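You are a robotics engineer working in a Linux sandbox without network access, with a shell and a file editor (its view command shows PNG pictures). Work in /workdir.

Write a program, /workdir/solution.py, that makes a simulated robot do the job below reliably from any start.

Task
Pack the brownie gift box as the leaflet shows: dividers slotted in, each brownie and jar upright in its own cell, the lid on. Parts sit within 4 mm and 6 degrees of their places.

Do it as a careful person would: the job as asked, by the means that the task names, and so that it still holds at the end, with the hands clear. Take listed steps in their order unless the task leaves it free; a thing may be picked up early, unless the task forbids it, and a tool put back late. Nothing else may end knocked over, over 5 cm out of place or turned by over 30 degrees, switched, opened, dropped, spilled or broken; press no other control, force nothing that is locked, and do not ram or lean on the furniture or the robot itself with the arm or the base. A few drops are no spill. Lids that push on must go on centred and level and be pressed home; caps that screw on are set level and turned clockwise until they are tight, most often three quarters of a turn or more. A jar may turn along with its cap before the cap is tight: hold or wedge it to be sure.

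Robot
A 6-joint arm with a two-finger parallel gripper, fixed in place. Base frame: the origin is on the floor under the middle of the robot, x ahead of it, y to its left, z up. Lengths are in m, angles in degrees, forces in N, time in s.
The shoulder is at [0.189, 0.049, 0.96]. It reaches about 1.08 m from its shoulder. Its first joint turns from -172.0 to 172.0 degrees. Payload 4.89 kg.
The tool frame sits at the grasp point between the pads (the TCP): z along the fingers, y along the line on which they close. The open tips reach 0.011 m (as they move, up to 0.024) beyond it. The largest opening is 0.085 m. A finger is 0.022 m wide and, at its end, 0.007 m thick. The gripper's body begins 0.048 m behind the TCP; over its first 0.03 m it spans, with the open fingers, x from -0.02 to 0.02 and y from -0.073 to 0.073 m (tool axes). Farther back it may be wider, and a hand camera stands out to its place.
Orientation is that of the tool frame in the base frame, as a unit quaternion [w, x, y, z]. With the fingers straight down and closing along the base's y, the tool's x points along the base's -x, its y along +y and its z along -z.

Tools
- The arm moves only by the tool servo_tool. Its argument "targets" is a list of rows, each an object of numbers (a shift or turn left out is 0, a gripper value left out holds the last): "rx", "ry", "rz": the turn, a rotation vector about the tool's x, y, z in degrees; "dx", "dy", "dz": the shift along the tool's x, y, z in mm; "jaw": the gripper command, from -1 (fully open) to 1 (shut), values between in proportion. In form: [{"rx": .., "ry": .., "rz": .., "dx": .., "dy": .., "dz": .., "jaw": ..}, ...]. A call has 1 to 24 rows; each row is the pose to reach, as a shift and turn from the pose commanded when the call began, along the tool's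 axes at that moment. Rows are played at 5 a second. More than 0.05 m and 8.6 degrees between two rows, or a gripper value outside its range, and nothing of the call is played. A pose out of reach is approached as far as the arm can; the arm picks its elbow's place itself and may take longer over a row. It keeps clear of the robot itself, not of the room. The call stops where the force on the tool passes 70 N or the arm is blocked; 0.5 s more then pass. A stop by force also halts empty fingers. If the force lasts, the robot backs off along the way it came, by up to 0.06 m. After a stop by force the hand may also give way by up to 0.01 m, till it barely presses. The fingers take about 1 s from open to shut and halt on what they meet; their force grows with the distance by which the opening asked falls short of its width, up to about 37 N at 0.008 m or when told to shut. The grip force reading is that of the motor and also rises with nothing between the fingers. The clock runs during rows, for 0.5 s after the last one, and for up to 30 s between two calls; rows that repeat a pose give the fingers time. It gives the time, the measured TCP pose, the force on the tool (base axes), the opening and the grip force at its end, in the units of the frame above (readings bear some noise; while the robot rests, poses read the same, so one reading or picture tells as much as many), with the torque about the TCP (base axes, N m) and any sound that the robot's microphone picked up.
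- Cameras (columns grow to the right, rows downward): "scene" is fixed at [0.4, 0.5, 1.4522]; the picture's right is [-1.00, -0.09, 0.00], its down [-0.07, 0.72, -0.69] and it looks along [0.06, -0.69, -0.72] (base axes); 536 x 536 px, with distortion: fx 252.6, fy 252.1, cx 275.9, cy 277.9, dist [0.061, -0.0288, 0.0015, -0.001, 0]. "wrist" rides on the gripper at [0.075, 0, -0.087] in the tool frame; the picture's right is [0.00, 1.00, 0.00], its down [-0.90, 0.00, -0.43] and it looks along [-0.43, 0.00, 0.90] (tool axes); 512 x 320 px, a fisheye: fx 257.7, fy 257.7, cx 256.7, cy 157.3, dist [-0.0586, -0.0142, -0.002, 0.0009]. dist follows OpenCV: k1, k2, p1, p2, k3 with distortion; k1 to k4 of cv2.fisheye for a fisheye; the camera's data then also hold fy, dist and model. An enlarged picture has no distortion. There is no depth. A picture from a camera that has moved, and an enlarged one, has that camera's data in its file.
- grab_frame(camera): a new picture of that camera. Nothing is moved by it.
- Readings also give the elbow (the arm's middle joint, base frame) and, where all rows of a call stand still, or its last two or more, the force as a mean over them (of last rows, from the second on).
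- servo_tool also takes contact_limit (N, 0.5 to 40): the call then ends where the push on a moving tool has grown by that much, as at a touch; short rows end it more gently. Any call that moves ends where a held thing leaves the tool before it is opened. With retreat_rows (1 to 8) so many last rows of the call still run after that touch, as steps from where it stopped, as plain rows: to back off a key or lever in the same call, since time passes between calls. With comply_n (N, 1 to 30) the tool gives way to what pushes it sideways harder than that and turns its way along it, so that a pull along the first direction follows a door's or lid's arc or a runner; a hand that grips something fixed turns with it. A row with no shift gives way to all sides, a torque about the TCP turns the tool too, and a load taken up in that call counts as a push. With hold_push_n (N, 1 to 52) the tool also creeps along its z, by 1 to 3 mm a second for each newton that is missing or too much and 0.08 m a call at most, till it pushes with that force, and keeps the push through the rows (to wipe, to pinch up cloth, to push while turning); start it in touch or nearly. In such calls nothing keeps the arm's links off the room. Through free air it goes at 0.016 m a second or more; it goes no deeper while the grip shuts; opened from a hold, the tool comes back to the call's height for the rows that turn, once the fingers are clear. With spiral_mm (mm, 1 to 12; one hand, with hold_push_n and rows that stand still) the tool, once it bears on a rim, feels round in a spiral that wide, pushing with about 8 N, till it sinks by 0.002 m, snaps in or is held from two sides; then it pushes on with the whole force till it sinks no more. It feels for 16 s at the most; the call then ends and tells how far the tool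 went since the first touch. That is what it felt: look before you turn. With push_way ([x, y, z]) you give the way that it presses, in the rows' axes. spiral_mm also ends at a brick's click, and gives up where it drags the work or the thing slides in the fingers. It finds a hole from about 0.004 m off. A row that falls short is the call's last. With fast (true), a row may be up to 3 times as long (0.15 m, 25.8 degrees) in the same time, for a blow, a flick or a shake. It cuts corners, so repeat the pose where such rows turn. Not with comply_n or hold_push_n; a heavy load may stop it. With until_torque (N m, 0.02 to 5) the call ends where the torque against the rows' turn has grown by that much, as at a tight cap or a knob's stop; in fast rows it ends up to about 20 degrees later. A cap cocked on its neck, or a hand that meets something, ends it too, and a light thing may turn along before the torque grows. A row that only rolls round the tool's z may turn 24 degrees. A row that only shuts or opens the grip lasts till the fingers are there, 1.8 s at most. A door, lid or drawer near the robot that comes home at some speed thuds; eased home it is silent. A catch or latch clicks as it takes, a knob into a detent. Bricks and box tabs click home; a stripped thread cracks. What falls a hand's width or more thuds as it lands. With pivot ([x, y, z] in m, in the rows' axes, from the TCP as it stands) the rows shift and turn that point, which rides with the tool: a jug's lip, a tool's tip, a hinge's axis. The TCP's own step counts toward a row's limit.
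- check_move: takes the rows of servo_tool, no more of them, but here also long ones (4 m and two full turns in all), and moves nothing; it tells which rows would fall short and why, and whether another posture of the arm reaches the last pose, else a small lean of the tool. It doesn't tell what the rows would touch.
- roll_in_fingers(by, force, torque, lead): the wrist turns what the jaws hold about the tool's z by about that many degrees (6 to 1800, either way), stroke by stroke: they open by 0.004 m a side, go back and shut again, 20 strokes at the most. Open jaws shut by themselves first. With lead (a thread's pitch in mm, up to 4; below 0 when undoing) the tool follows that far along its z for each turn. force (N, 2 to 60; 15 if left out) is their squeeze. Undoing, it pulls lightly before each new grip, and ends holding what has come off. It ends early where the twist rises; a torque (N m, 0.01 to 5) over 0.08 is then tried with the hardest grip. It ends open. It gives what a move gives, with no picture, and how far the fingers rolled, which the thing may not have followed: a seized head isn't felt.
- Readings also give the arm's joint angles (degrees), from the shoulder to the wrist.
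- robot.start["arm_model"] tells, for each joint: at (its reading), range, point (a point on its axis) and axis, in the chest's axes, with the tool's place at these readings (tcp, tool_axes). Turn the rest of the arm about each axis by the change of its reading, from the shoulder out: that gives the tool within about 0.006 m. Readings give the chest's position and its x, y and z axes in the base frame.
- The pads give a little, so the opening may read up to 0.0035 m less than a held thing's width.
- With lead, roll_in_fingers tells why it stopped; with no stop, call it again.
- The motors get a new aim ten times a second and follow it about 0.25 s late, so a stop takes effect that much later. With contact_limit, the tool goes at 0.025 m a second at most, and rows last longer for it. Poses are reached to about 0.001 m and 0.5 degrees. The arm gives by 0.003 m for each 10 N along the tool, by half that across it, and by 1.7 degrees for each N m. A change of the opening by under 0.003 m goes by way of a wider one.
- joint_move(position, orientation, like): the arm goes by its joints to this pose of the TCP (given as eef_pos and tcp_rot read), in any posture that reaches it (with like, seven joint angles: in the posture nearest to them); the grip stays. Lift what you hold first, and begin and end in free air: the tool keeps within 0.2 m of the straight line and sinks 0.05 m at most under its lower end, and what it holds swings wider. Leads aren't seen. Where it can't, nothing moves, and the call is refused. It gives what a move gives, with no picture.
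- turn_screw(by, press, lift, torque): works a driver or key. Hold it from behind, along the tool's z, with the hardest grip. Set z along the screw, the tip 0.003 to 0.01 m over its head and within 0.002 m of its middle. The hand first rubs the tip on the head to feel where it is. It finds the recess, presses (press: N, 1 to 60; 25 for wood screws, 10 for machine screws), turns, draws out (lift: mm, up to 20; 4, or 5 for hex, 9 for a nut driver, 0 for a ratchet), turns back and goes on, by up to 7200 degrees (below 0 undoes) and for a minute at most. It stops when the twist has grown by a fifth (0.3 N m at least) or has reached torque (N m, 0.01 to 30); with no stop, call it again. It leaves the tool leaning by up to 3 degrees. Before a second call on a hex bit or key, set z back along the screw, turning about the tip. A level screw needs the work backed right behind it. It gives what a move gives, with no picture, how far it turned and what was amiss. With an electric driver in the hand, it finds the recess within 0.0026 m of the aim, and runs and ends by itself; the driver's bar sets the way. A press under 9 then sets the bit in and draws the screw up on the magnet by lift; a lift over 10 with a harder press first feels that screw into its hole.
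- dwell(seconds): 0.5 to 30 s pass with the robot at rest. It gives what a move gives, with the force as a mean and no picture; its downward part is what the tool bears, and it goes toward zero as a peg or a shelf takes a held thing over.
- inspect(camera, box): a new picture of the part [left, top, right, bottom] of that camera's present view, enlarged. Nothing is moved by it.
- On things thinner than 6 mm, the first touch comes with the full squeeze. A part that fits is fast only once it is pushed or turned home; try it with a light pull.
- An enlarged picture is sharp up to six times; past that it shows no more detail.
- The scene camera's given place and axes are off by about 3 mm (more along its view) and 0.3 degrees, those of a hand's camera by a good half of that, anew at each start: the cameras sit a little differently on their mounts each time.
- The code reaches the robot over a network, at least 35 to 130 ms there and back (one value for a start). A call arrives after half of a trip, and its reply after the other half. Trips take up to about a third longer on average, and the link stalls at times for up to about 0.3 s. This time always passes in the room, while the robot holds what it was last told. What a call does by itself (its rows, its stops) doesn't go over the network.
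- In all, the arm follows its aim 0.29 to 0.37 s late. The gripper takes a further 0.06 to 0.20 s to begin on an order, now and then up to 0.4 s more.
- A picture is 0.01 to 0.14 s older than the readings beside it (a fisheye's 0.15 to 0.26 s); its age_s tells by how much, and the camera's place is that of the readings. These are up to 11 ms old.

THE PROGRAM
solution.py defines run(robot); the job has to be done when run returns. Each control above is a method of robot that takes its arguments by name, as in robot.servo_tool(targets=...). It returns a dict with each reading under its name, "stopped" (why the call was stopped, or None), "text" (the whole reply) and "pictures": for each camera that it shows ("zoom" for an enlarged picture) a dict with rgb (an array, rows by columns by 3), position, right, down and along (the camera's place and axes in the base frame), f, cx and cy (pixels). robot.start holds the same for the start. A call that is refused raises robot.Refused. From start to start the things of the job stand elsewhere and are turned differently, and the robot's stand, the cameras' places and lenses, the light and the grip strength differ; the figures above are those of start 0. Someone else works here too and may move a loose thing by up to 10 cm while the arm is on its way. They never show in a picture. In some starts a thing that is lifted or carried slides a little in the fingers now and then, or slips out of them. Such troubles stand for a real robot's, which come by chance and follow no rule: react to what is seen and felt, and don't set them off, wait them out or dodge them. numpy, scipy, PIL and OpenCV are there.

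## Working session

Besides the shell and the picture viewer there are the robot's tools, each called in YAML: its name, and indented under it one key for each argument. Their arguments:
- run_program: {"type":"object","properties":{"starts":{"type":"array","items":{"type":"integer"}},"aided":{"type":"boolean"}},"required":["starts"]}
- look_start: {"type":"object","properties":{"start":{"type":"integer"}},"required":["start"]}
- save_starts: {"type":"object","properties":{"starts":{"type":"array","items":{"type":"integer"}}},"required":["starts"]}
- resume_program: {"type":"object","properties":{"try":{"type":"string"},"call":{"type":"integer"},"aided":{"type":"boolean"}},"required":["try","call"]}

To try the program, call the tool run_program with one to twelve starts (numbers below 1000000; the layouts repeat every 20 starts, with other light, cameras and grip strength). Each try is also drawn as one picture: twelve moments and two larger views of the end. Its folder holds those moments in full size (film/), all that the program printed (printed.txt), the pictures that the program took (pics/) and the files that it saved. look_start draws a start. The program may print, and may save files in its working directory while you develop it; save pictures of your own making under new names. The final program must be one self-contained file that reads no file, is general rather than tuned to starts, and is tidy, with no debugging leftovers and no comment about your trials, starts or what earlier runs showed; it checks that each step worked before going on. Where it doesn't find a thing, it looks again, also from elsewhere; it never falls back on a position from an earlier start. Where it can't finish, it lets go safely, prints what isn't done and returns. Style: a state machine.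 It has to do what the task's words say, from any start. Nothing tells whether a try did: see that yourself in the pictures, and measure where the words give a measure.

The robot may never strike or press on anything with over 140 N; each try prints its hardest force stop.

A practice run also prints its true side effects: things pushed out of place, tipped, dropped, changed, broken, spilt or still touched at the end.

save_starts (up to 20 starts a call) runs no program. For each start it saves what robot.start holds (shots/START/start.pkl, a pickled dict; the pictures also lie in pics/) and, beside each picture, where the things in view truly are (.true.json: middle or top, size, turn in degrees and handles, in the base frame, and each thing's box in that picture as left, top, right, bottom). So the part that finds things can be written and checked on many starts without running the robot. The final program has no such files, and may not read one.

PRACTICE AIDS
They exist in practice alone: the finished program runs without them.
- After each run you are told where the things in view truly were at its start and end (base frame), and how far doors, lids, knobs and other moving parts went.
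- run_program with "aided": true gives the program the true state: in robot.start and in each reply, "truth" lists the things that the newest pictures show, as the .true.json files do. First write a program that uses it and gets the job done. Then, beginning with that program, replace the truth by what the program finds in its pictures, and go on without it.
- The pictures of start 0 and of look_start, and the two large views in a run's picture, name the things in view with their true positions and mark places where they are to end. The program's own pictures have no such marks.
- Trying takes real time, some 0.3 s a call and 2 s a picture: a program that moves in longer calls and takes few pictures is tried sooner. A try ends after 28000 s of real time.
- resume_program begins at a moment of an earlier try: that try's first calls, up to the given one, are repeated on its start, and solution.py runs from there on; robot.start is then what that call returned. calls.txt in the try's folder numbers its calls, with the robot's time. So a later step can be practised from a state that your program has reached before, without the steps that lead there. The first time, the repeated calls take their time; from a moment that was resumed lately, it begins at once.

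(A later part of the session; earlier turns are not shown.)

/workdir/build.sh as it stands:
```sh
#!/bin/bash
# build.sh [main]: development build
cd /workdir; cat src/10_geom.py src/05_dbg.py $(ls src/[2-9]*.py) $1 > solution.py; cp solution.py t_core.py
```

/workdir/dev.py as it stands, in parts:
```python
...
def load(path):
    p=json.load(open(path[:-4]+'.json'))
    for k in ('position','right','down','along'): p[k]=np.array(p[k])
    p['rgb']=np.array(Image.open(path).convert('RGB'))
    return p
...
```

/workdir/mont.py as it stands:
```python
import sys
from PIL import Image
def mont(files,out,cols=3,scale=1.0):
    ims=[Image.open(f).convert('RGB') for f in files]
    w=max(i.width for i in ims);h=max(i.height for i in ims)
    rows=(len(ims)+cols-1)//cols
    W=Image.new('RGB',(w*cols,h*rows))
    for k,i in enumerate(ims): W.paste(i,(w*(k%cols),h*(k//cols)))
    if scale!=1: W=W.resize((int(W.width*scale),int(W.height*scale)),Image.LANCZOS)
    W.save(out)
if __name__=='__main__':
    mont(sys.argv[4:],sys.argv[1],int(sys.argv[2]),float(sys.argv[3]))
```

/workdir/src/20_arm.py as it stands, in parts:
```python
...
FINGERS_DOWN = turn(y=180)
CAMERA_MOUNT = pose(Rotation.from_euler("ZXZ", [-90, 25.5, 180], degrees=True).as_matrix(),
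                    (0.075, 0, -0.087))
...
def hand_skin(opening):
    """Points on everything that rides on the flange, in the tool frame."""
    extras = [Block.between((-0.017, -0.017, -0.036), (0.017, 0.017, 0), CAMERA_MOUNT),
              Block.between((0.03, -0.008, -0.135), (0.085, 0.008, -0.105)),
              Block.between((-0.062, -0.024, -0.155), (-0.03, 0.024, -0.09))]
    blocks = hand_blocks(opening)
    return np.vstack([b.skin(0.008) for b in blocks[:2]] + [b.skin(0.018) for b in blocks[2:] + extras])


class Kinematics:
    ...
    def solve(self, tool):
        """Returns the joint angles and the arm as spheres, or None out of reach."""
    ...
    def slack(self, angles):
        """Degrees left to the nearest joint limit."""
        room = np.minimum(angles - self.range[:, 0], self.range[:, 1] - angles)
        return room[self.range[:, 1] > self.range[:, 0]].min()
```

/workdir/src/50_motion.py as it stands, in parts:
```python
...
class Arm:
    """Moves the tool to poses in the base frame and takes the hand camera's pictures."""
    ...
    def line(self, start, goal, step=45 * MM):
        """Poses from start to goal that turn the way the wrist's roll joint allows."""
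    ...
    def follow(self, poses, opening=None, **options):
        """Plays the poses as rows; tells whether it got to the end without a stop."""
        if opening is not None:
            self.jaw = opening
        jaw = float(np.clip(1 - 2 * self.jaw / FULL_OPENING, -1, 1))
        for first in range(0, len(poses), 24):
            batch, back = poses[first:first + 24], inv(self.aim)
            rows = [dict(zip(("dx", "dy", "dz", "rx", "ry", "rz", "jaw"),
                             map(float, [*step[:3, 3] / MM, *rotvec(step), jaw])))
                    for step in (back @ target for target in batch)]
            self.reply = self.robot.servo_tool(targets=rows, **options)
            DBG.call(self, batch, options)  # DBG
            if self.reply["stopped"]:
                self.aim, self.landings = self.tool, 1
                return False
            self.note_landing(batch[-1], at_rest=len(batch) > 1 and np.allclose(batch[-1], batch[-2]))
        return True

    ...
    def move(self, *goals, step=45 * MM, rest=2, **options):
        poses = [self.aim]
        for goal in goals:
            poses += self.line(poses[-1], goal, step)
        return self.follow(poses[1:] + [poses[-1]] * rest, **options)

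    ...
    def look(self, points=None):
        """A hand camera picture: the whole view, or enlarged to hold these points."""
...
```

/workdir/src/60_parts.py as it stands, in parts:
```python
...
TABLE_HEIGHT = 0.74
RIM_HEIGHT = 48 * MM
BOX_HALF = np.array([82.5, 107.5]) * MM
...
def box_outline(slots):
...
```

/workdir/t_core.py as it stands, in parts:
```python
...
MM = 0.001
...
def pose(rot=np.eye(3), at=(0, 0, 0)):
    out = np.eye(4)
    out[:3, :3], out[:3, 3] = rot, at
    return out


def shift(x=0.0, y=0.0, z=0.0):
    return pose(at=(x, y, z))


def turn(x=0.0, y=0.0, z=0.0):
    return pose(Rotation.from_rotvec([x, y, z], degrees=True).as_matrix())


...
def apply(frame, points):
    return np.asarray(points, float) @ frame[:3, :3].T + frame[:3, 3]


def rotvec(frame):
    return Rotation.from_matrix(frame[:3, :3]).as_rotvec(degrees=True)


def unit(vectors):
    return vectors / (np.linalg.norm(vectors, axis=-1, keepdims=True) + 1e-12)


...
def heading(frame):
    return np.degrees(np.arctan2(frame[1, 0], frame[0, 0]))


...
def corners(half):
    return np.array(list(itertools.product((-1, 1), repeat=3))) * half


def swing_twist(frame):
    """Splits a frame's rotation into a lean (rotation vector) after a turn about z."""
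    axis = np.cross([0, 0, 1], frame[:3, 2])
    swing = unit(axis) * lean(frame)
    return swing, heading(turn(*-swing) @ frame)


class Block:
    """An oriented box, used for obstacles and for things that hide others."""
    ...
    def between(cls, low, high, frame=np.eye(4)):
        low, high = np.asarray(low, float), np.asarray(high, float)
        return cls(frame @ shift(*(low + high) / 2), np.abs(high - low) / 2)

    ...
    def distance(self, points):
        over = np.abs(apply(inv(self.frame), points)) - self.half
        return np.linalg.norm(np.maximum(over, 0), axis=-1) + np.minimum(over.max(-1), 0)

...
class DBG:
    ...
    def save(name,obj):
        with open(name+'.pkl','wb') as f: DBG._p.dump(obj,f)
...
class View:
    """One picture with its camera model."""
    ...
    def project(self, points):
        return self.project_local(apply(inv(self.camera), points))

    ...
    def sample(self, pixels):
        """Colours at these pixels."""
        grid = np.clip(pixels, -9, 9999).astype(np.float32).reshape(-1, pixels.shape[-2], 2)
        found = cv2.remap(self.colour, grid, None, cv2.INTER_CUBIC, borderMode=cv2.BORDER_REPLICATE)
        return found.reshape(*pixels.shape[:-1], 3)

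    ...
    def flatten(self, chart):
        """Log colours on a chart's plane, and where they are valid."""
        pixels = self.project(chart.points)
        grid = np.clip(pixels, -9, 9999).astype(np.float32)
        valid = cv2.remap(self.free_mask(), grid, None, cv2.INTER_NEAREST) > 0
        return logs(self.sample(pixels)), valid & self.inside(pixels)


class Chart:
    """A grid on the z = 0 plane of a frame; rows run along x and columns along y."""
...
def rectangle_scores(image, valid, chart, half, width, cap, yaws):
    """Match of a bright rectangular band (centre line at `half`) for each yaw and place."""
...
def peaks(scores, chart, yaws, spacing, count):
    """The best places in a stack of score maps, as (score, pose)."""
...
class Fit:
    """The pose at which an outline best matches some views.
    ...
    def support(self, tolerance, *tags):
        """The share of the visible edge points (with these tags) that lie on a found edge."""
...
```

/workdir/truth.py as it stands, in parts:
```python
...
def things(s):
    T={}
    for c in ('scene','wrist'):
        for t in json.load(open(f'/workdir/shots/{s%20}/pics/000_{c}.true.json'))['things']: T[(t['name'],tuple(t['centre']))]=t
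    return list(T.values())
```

View /workdir/v/a.png

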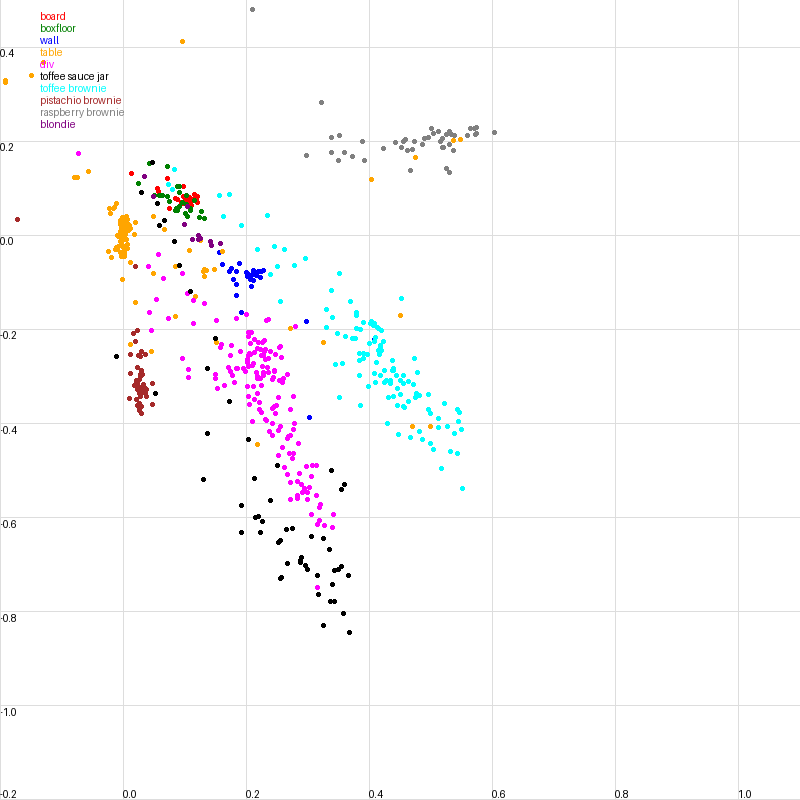

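```bash
cd /workdir; python3 - <<'E'
import re
p='src/20_arm.py'; s=open(p).read()
s=s.replace("(-0.03, 0.024, -0.09))]","(-0.03, 0.024, -0.078))]")
open(p,'w').write(s)
p='src/50_motion.py'; s=open(p).read()
s=s.replace('''            if self.reply["stopped"]:
                self.aim, self.landings = self.tool, 1
                return False
''','''            if self.reply["stopped"] or any(key.startswith("out of reach") for key in self.reply):
                self.aim, self.landings = self.tool, 1
                return False
''')
open(p,'w').write(s)
E
cat > src/55_room.py <<'E'
def sighting(target, distance, yaw, slant, bearing):
    """The tool pose from which the camera sees `target` at `slant` from the vertical, along the
    heading `yaw`, and at `bearing` from the fingers' direction."""
    ray = np.array([-np.sin(np.radians(bearing)), 0, np.cos(np.radians(bearing))])
    return (shift(*target) @ turn(z=yaw) @ FINGERS_DOWN @ turn(y=bearing - slant)
            @ shift(*-(CAMERA_MOUNT[:3, 3] + distance * ray)))


class Room:
    """The things that the hand and the arm must keep clear of, as blocks by name."""

    AMPLE = 30 * MM

    def __init__(self, arm):
        self.arm, self.things = arm, {}
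        self.hub = arm.tool[:3, 3]

    def blocks(self, skip=()):
        return [block for name, own in self.things.items() if name not in skip for block in own]

    def clearance(self, tool, skin, skip=()):
        """The smallest gap at this pose, up to AMPLE; -1 if the arm cannot take the pose."""
        solved = self.arm.kinematics.solve(tool)
        if solved is None or self.arm.kinematics.slack(solved[0]) < 8:
            return -1.0
        _, centres, radii = solved
        points = apply(tool, skin)
        middle = points.mean(0)
        radius = np.linalg.norm(points - middle, axis=1).max()
        gap = self.AMPLE
        for block in self.blocks(skip):
            gap = min(gap, (block.distance(centres) - radii).min())
            if block.distance(middle) - radius < gap:
                gap = min(gap, block.distance(points).min())
        return gap

    def path_clearance(self, waypoints, skin, skip, enough):
        gap = self.AMPLE
        for a, b in zip(waypoints, waypoints[1:]):
            for tool in self.arm.line(a, b, 25 * MM):
                gap = min(gap, self.clearance(tool, skin, skip))
                if gap < enough:
                    return gap
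        return gap

    def route(self, start, goal, skin, skip=()):
        """Waypoints from start to goal, the plainest that keep clear, or None."""
        def raised(tool, height):
            return shift(z=max(self.hub[2] + height - tool[2, 3], 0)) @ tool

        def at_hub(tool, height):
            yaw = swing_twist(tool @ FINGERS_DOWN)[1]
            return shift(*self.hub + (0, 0, height)) @ turn(z=yaw) @ FINGERS_DOWN

        routes = [[]]
        for height in (0, 0.1):
            up, down = raised(start, height), raised(goal, height)
            routes += [[up], [down], [up, down], [at_hub(goal, height)], [at_hub(start, height)],
                       [at_hub(start, height), at_hub(goal, height)],
                       [up, at_hub(start, height), at_hub(goal, height), down]]
        ends = min(self.clearance(tool, skin, skip) for tool in (start, goal))
        for wanted in (20 * MM, 10 * MM, 3 * MM):
            wanted = min(wanted, max(ends - 2 * MM, -8 * MM))
            for via in routes:
                if self.path_clearance([start, *via, goal], skin, skip, wanted) >= wanted:
                    return [*via, goal]
        return None

    def viewpoint(self, target, distance, yaws, slants, bearing, skin):
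        """The first pose with room to spare from which the camera sees `target`."""
        options = [sighting(target, distance, yaw, slant, bearing) for slant in slants for yaw in yaws]
        return max(options, key=lambda tool: min(self.clearance(tool, skin), 20 * MM))


E
cat > main_survey.py <<'E'
def run(robot):
    arm=Arm(robot); d=robot.start; room=Room(arm); skin=hand_skin(.085)
    def go(t,**k):
        r=room.route(arm.aim,t,skin)
        if r is None: print('NO ROUTE'); return
        arm.move(*r,**k)
    ch=Chart(shift(z=.786),(-.3,1.0),(-.9,.9),.004); yaws=np.arange(-90,90,3.)
    S=0
    for c,o in (('scene',None),('wrist',.085)):
        v=View(d['pictures'][c],opening=o); im,ok=v.flatten(ch)
        S=S+np.maximum(0,rectangle_scores(im.mean(2),ok,ch,(.078,.103),.009,.15,yaws))
    box=peaks(S,ch,yaws,.03,1)[0][1]
    DBG.tag='overview'
    arm.move(sighting(apply(box,(0.08,-.03,0)),.42,heading(box),22,22))
    arm.look()
    DBG.tag='box'
    rim=lambda m:apply(box,corners([.0825+m,.1075+m,0]))
    v=arm.look(rim(.03))
    ch=Chart(box,(-.15,.15),(-.17,.17),.002); yaws=np.arange(-9,9.1,1.5); im,ok=v.flatten(ch)
    sc,box=peaks(rectangle_scores(im.mean(2),ok,ch,(.078,.103),.009,.15,yaws),ch,yaws,.03,1)[0]
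    f=Fit([v],box_outline(False),box,(5,5,5,.1,.1,2),(4,3,1.5)); box=f.pose
    DBG.tag='leaflet'
    arm.look(apply(box@shift(.33,-.08,.08),corners([.1,.3,.1])))
    table=box@shift(z=-RIM_HEIGHT)
    room.hub=apply(box,(-.04,0,.1))
    room.things['wall']=[Block.between((-.21,-.46,0),(.6,-.6,1),table)]
    room.things['leaflet']=[Block((table@shift(.24,-.08)@turn(y=30)@shift(z=.15)),(.01,.27,.16))]
    V=[]; DBG.tag='box'
    for yaw,slant,bearing in ((0,3,15),(90,18,18),(-90,18,18),(0,30,18)):
        go(sighting(box[:3,3],.22,heading(box)+yaw,slant,bearing))
        V.append(arm.look(rim(.006)))
    f=Fit(V,box_outline(False),box,(5,5,5,.01,.01,2),(4,3,2),calibrate=True)
    f=Fit(V,box_outline(True),f.pose,(5,5,5,.01,.01,2),(1.5,1,.7,.7),calibrate=True); box=f.pose
    arm.correction=f.correction
    print('CAL',round(f.support(.3,'rim'),2),f.support(.3,'slot'),np.round(box[:3,3]*1000,2),np.round(rotvec(box),3),np.round(f.correction[:3,3]*1000,2),np.round(rotvec(f.correction),3),np.round(np.mean(arm.offsets,0)*1000,2))
    DBG.save('box',(box,f.correction))
    table=box@shift(z=-RIM_HEIGHT)
    DBG.tag='survey'
    for x,y in ((-.06,0),(-.06,-.27),(.17,-.27),(.17,0),(.24,.3),(-.02,.28)):
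        p=apply(table,(x,y,0))
        radial=np.degrees(np.arctan2(*(p-arm.kinematics.foot)[1::-1]))
        go(room.viewpoint(p,.38,(heading(box),radial),(20,30,40,50),14,skin))
        arm.look(apply(shift(*p),corners([.2,.2,0])))
E
sed -i 's/^RIM_HEIGHT = 48/RIM_HEIGHT = 46/' src/60_parts.py; ./build.sh main_survey.py
```

```text
(no output)
```

run_program:
  starts: [1,8,0,13]

```text
start 1: the program ran to its end; ended at 44 s after 25 calls; force stops 0; side effects: none; picture: runs/008_start1/film.png
truly, at the start (base frame, m): long gold divider middle [0.682, 0.172, 0.762], turned -5.0 degrees; long gold divider middle [0.679, 0.136, 0.762], turned -5.0 degrees; short gold divider middle [0.676, 0.101, 0.762], turned -5.0 degrees; short gold divider middle [0.673, 0.065, 0.762], turned -5.0 degrees; short gold divider middle [0.669, 0.029, 0.762], turned -5.0 degrees; toffee sauce jar middle [0.694, -0.498, 0.763], turned 4.0 degrees; toffee sauce jar middle [0.572, -0.303, 0.76], turned 134.0 degrees; toffee brownie middle [0.731, -0.337, 0.761], turned 180.0 degrees; toffee brownie middle [0.536, -0.473, 0.755], turned 115.0 degrees; toffee brownie middle [0.55, -0.033, 0.755], turned 139.0 degrees; toffee brownie middle [0.772, -0.569, 0.755], turned -94.0 degrees; pistachio brownie middle [0.659, -0.294, 0.76], turned -104.0 degrees; pistachio brownie middle [0.854, -0.378, 0.761], turned -39.0 degrees; raspberry brownie middle [0.716, -0.425, 0.761], turned 84.0 degrees; raspberry brownie middle [0.952, -0.54, 0.755], turned 85.0 degrees; blondie middle [0.847, -0.048, 0.755], turned -143.0 degrees
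truly, at the end (base frame, m): long gold divider middle [0.682, 0.172, 0.762], turned -5.0 degrees; long gold divider middle [0.679, 0.136, 0.762], turned -5.0 degrees; short gold divider middle [0.676, 0.101, 0.762], turned -5.0 degrees; short gold divider middle [0.673, 0.065, 0.762], turned -5.0 degrees; short gold divider middle [0.669, 0.029, 0.762], turned -5.0 degrees; toffee sauce jar middle [0.694, -0.498, 0.763], turned 4.0 degrees; toffee sauce jar middle [0.572, -0.303, 0.76], turned 134.0 degrees; toffee brownie middle [0.731, -0.337, 0.761], turned 180.0 degrees; toffee brownie middle [0.536, -0.473, 0.755], turned 115.0 degrees; toffee brownie middle [0.55, -0.033, 0.755], turned 139.0 degrees; toffee brownie middle [0.772, -0.569, 0.755], turned -94.0 degrees; pistachio brownie middle [0.659, -0.294, 0.76], turned -104.0 degrees; pistachio brownie middle [0.854, -0.378, 0.761], turned -39.0 degrees; raspberry brownie middle [0.716, -0.425, 0.761], turned 84.0 degrees; raspberry brownie middle [0.952, -0.54, 0.755], turned 85.0 degrees; blondie middle [0.847, -0.048, 0.755], turned -143.0 degrees
CAL 0.97 1.0 [ 710.73 -139.97  786.01] [ 0.001 -0.003 -0.217] [ 1.43  1.39 -1.35] [ 0.039 -0.084 -0.117] [0.59 0.11 0.45]

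start 8: the program ran to its end; ended at 41 s after 25 calls; force stops 0; side effects: none; picture: runs/008_start8/film.png
truly, at the start (base frame, m): long gold divider middle [0.66, 0.211, 0.762], turned -25.0 degrees; long gold divider middle [0.645, 0.178, 0.762], turned -25.0 degrees; short gold divider middle [0.63, 0.145, 0.762], turned -25.0 degrees; short gold divider middle [0.615, 0.113, 0.762], turned -25.0 degrees; short gold divider middle [0.599, 0.08, 0.762], turned -25.0 degrees; toffee sauce jar middle [0.519, -0.519, 0.76], turned 1.0 degrees; toffee sauce jar middle [0.825, -0.531, 0.762], turned 71.0 degrees; toffee brownie middle [0.722, -0.355, 0.761], turned 177.0 degrees; toffee brownie middle [0.536, -0.219, 0.757], turned 7.0 degrees; toffee brownie middle [0.722, -0.453, 0.761], turned 48.0 degrees; toffee brownie middle [0.513, -0.3, 0.758], turned 26.0 degrees; pistachio brownie middle [0.804, -0.134, 0.755], turned -92.0 degrees; pistachio brownie middle [0.645, -0.568, 0.755], turned -105.0 degrees; raspberry brownie middle [0.82, -0.25, 0.755], turned 39.0 degrees; raspberry brownie middle [0.825, -0.362, 0.761], turned 85.0 degrees; blondie middle [0.753, -0.554, 0.758], turned 136.0 degrees
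truly, at the end (base frame, m): long gold divider middle [0.66, 0.211, 0.762], turned -25.0 degrees; long gold divider middle [0.645, 0.178, 0.762], turned -25.0 degrees; short gold divider middle [0.63, 0.145, 0.762], turned -25.0 degrees; short gold divider middle [0.615, 0.113, 0.762], turned -25.0 degrees; short gold divider middle [0.599, 0.08, 0.762], turned -25.0 degrees; toffee sauce jar middle [0.519, -0.519, 0.76], turned 1.0 degrees; toffee sauce jar middle [0.825, -0.531, 0.762], turned 71.0 degrees; toffee brownie middle [0.722, -0.355, 0.761], turned 177.0 degrees; toffee brownie middle [0.536, -0.219, 0.757], turned 7.0 degrees; toffee brownie middle [0.722, -0.453, 0.761], turned 48.0 degrees; toffee brownie middle [0.513, -0.3, 0.758], turned 26.0 degrees; pistachio brownie middle [0.804, -0.134, 0.755], turned -92.0 degrees; pistachio brownie middle [0.645, -0.568, 0.755], turned -105.0 degrees; raspberry brownie middle [0.82, -0.25, 0.755], turned 39.0 degrees; raspberry brownie middle [0.825, -0.362, 0.761], turned 85.0 degrees; blondie middle [0.753, -0.554, 0.758], turned 136.0 degrees
CAL 0.98 1.0 [ 659.18 -139.28  786.27] [ 0.     0.001 -0.15 ] [ 0.55 -1.54 -1.63] [-0.011 -0.046 -0.012] [-0.75  0.69  0.26]

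start 0: the program ran to its end; ended at 42 s after 25 calls; force stops 0; side effects: none; picture: runs/008_start0/film.png
truly, at the start (base frame, m): long gold divider middle [0.525, 0.299, 0.762], turned 18.0 degrees; long gold divider middle [0.536, 0.265, 0.762], turned 18.0 degrees; short gold divider middle [0.548, 0.231, 0.762], turned 18.0 degrees; short gold divider middle [0.559, 0.197, 0.762], turned 18.0 degrees; short gold divider middle [0.571, 0.163, 0.762], turned 18.0 degrees; toffee sauce jar middle [0.389, -0.162, 0.757], turned -148.0 degrees; toffee sauce jar middle [0.425, -0.285, 0.761], turned -151.0 degrees; toffee brownie middle [0.655, -0.217, 0.761], turned -133.0 degrees; toffee brownie middle [0.807, -0.428, 0.755], turned 157.0 degrees; toffee brownie middle [0.382, -0.364, 0.755], turned 13.0 degrees; toffee brownie middle [0.589, -0.415, 0.761], turned 42.0 degrees; pistachio brownie middle [0.466, -0.19, 0.76], turned -30.0 degrees; pistachio brownie middle [0.681, -0.089, 0.757], turned -4.0 degrees; raspberry brownie middle [0.629, -0.314, 0.761], turned -23.0 degrees; raspberry brownie middle [0.708, 0.093, 0.755], turned -98.0 degrees; blondie middle [0.73, -0.267, 0.761], turned -101.0 degrees
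truly, at the end (base frame, m): long gold divider middle [0.525, 0.299, 0.762], turned 18.0 degrees; long gold divider middle [0.536, 0.265, 0.762], turned 18.0 degrees; short gold divider middle [0.548, 0.231, 0.762], turned 18.0 degrees; short gold divider middle [0.559, 0.197, 0.762], turned 18.0 degrees; short gold divider middle [0.571, 0.163, 0.762], turned 18.0 degrees; toffee sauce jar middle [0.389, -0.162, 0.757], turned -148.0 degrees; toffee sauce jar middle [0.425, -0.285, 0.761], turned -151.0 degrees; toffee brownie middle [0.655, -0.217, 0.761], turned -133.0 degrees; toffee brownie middle [0.807, -0.428, 0.755], turned 157.0 degrees; toffee brownie middle [0.382, -0.364, 0.755], turned 13.0 degrees; toffee brownie middle [0.589, -0.415, 0.761], turned 42.0 degrees; pistachio brownie middle [0.466, -0.19, 0.76], turned -30.0 degrees; pistachio brownie middle [0.681, -0.089, 0.757], turned -4.0 degrees; raspberry brownie middle [0.629, -0.314, 0.761], turned -23.0 degrees; raspberry brownie middle [0.708, 0.093, 0.755], turned -98.0 degrees; blondie middle [0.73, -0.267, 0.761], turned -101.0 degrees
CAL 0.95 0.9875 [559.77 -41.01 785.08] [-0.003 -0.007 -0.012] [ 0.35  0.06 -4.18] [ 0.109  0.072 -0.005] [-0.39 -0.8   0.15]

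start 13: the program ran to its end; ended at 45 s after 25 calls; force stops 0; side effects: none; picture: runs/008_start13/film.png
truly, at the start (base frame, m): long gold divider middle [0.522, 0.231, 0.762], turned -4.0 degrees; long gold divider middle [0.52, 0.195, 0.762], turned -4.0 degrees; short gold divider middle [0.517, 0.159, 0.762], turned -4.0 degrees; short gold divider middle [0.515, 0.123, 0.762], turned -4.0 degrees; short gold divider middle [0.512, 0.087, 0.762], turned -4.0 degrees; toffee sauce jar middle [0.781, -0.061, 0.757], turned -18.0 degrees; toffee sauce jar middle [0.607, -0.516, 0.757], turned -47.0 degrees; toffee brownie middle [0.44, -0.473, 0.755], turned -179.0 degrees; toffee brownie middle [0.449, -0.404, 0.755], turned 170.0 degrees; toffee brownie middle [0.72, -0.382, 0.761], turned -119.0 degrees; toffee brownie middle [0.443, -0.181, 0.755], turned 171.0 degrees; pistachio brownie middle [0.449, -0.077, 0.755], turned -66.0 degrees; pistachio brownie middle [0.76, -0.194, 0.755], turned -92.0 degrees; raspberry brownie middle [0.451, -0.286, 0.755], turned -171.0 degrees; raspberry brownie middle [0.765, -0.294, 0.761], turned 43.0 degrees; blondie middle [0.685, -0.474, 0.761], turned -12.0 degrees
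truly, at the end (base frame, m): long gold divider middle [0.522, 0.231, 0.762], turned -4.0 degrees; long gold divider middle [0.52, 0.195, 0.762], turned -4.0 degrees; short gold divider middle [0.517, 0.159, 0.762], turned -4.0 degrees; short gold divider middle [0.515, 0.123, 0.762], turned -4.0 degrees; short gold divider middle [0.512, 0.087, 0.762], turned -4.0 degrees; toffee sauce jar middle [0.781, -0.061, 0.757], turned -18.0 degrees; toffee sauce jar middle [0.607, -0.516, 0.757], turned -47.0 degrees; toffee brownie middle [0.44, -0.473, 0.755], turned -179.0 degrees; toffee brownie middle [0.449, -0.404, 0.755], turned 170.0 degrees; toffee brownie middle [0.72, -0.382, 0.761], turned -119.0 degrees; toffee brownie middle [0.443, -0.181, 0.755], turned 171.0 degrees; pistachio brownie middle [0.449, -0.077, 0.755], turned -66.0 degrees; pistachio brownie middle [0.76, -0.194, 0.755], turned -92.0 degrees; raspberry brownie middle [0.451, -0.286, 0.755], turned -171.0 degrees; raspberry brownie middle [0.765, -0.294, 0.761], turned 43.0 degrees; blondie middle [0.685, -0.474, 0.761], turned -12.0 degrees
CAL 0.99 1.0 [609.47 -90.11 785.82] [ 0.001 -0.003 -0.079] [ 1.55 -0.02 -2.39] [0.018 0.035 0.034] [-0.63 -0.19  0.38]
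```

```bash
cd /workdir; ls runs/008_start1/pics/*.png | tr '\n' ' '; grep -c DJ runs/008_start*/log.txt; python3 mont.py v/a.png 4 0.8 $(ls runs/008_start1/pics/0*.png | sed -n '3p;5p;10,15p') $(ls runs/008_start8/pics/0*.png | sed -n '3p;5p;10,15p')
```

```text
runs/008_start1/pics/000_scene.png runs/008_start1/pics/000_wrist.png runs/008_start1/pics/003_wrist.png runs/008_start1/pics/004_zoom.png runs/008_start1/pics/005_zoom.png runs/008_start1/pics/007_zoom.png runs/008_start1/pics/010_zoom.png runs/008_start1/pics/014_zoom.png runs/008_start1/pics/017_zoom.png runs/008_start1/pics/019_zoom.png runs/008_start1/pics/022_zoom.png runs/008_start1/pics/024_zoom.png runs/008_start1/pics/027_zoom.png runs/008_start1/pics/029_zoom.png runs/008_start1/pics/032_zoom.png runs/008_start0/log.txt:0
runs/008_start1/log.txt:0
runs/008_start13/log.txt:0
runs/008_start8/log.txt:0
```

View /workdir/v/a.png

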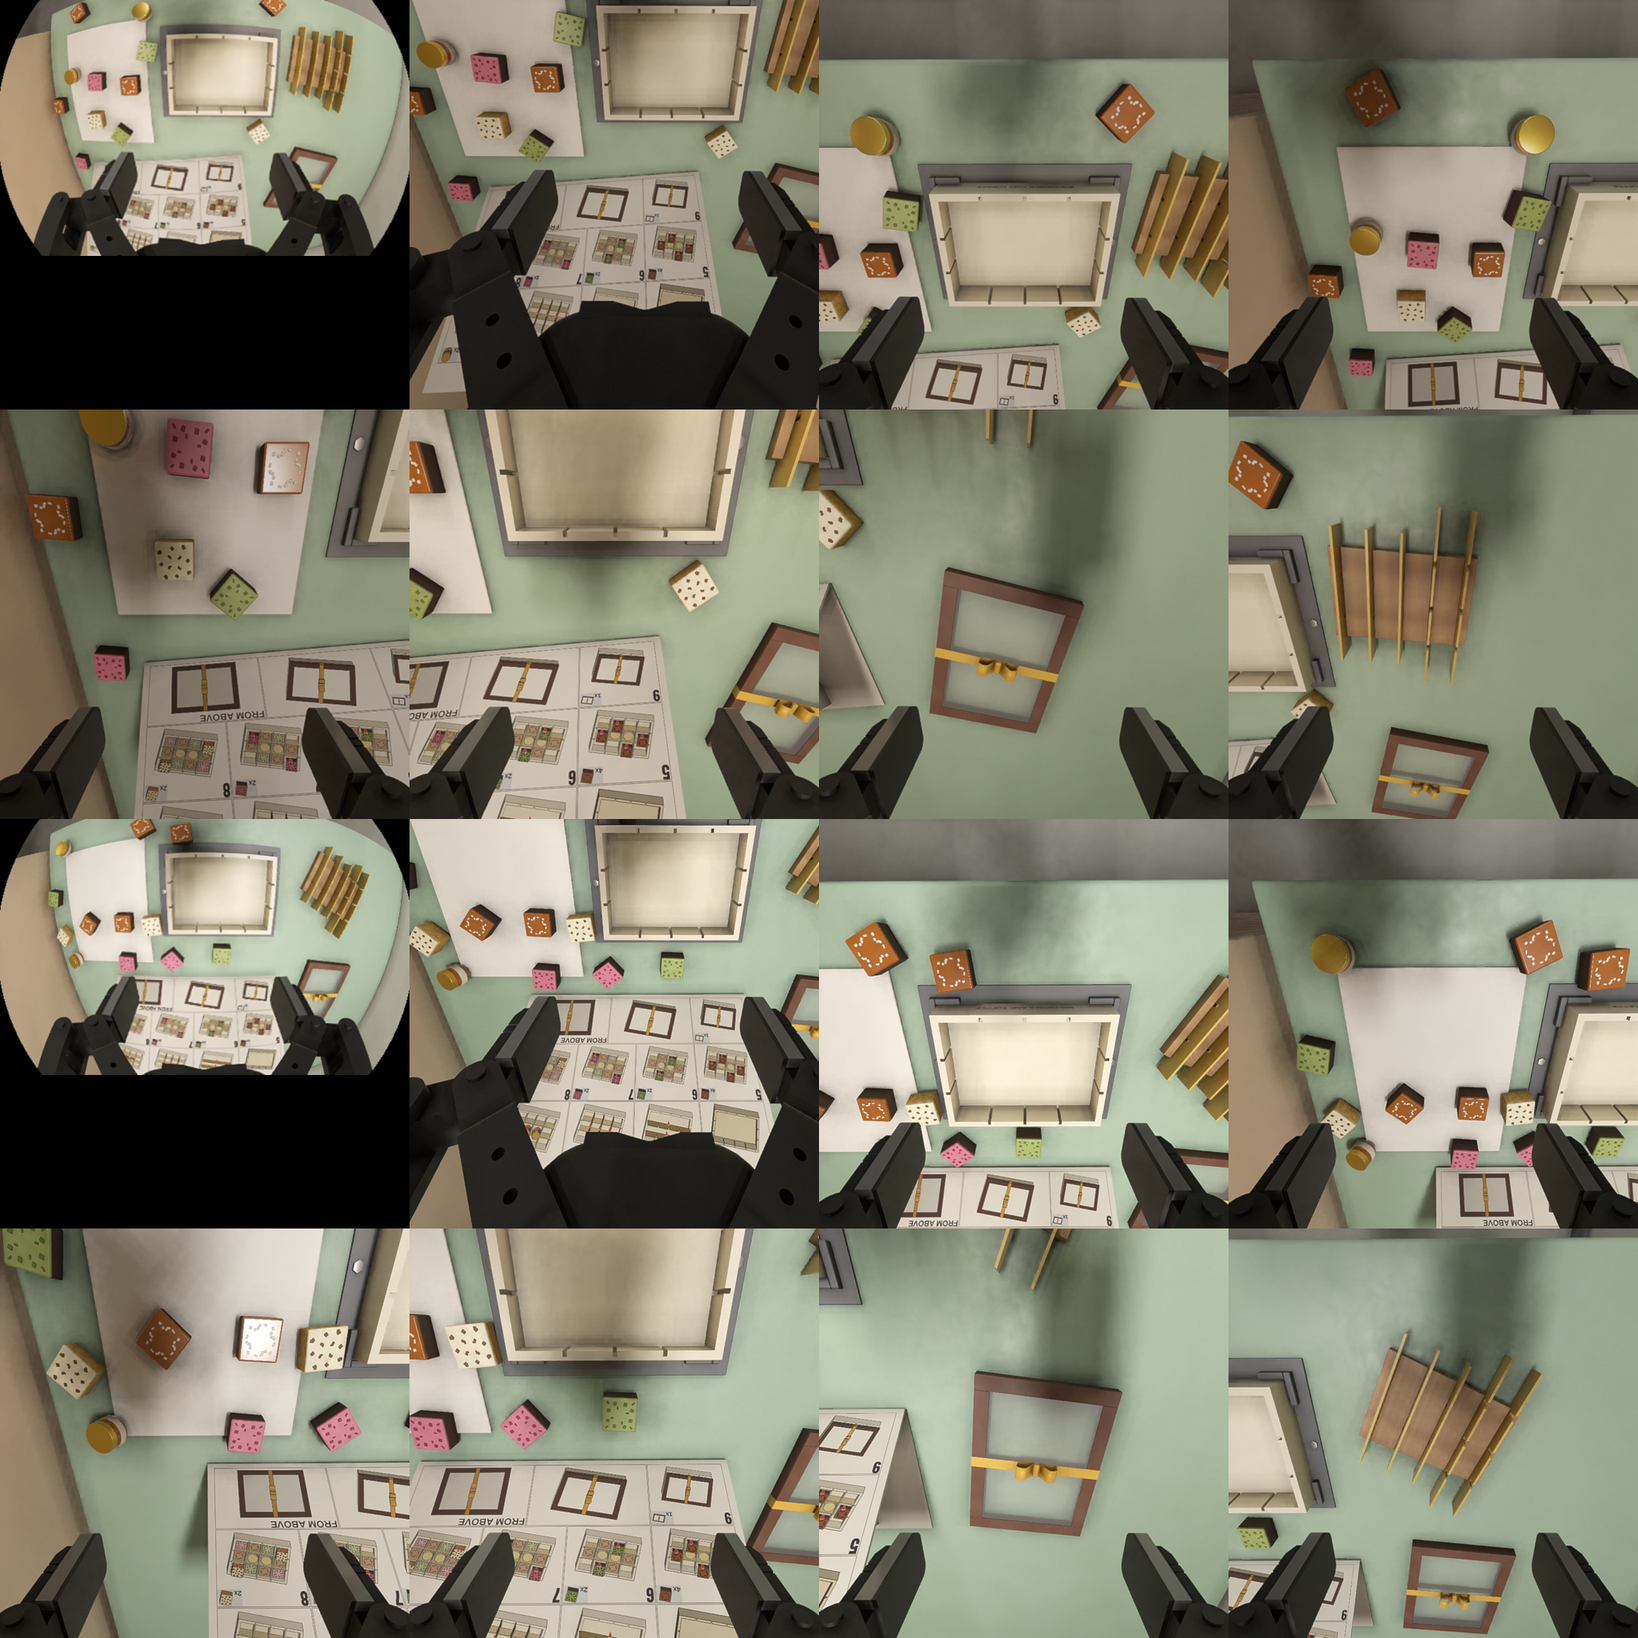

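```bash
cd /workdir; cat >> dev.py <<'E'
def views(run,tags=None):
    """Views of a run with their tags."""
    import t_core as C
    metas=[]
    with open(f'{run}/views.pkl','rb') as f:
        while True:
            try: metas.append(pickle.load(f))
            except EOFError: break
    if tags: metas=[m for m in metas if m['tag'] in tags or m['n'] in tags]
    ims={}
    for p in sorted(glob.glob(f'{run}/pics/*.png')):
        a=np.array(Image.open(p).convert('RGB')); ims[int(a.astype(int).sum())]=(a,p)
    out=[]
    for m in metas:
        if m['key'] not in ims: continue
        v=C.View(dict(m['pic'],rgb=ims[m['key']][0]),m['correction'],m['opening']); v.tag=m['tag']; v.n=m['n']; v.path=ims[m['key']][1]; v.meta=m
        out.append(v)
    return out
def draw(v,items,scale=1,im=None):
    """items: (outline or points, pose, colour)"""
    import t_core as C
    if im is None: im=cv2.resize(v.rgb,None,fx=scale,fy=scale,interpolation=cv2.INTER_CUBIC)
    for o,P,c in items:
        pts=C.apply(P,o.points if hasattr(o,'points') else o)
        if hasattr(o,'points'):
            f=(o.faces@P[:3,:3].T*C.unit(v.eye-pts)).sum(1); pts=pts[(f>.12)|~o.faces.any(1)]
        if not len(pts): continue
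        for u in (v.project(pts)+.5)*scale-.5:
            if np.abs(u).max()<5000: cv2.circle(im,(int(u[0]*16),int(u[1]*16)),14,c,-1,cv2.LINE_AA,4)
    return im
def sheet(ims,out,cols=3,scale=1):
    h=max(i.shape[0] for i in ims);w=max(i.shape[1] for i in ims)
    W=np.zeros((h*((len(ims)+cols-1)//cols),w*cols,3),np.uint8)
    for k,i in enumerate(ims): W[h*(k//cols):h*(k//cols)+i.shape[0],w*(k%cols):w*(k%cols)+i.shape[1]]=i
    if scale!=1: W=cv2.resize(W,None,fx=scale,fy=scale,interpolation=cv2.INTER_AREA)
    Image.fromarray(W).save(out)
E
cat > t_z.py <<'E'
from t_core import *
import dev,truth,pickle
ims=[]
for run,s in (('runs/008_start8',8),('runs/008_start1',1)):
    box,corr=pickle.load(open(run+'/box.pkl','rb'))
    V=dev.views(run,['survey'])
    for v in V[4:]:
        T=truth.things(s); t=[t for t in T if 'divider' in t['name']]
        if v is V[5]:
            m=np.mean([q['centre'] for q in t],0); F=shift(*m[:2],.758)@turn(z=t[0]['yaw']); 
        else:
            F=box@shift(.27,.3,-.028)
        ch=Chart(F,(-.16,.16),(-.16,.16),.0005); ims.append(np.clip(v.sample(v.project(ch.points)),0,255).astype(np.uint8))
dev.sheet(ims,'v/a.png',2)
E
python3 t_z.py
```

```text
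(no output)
```

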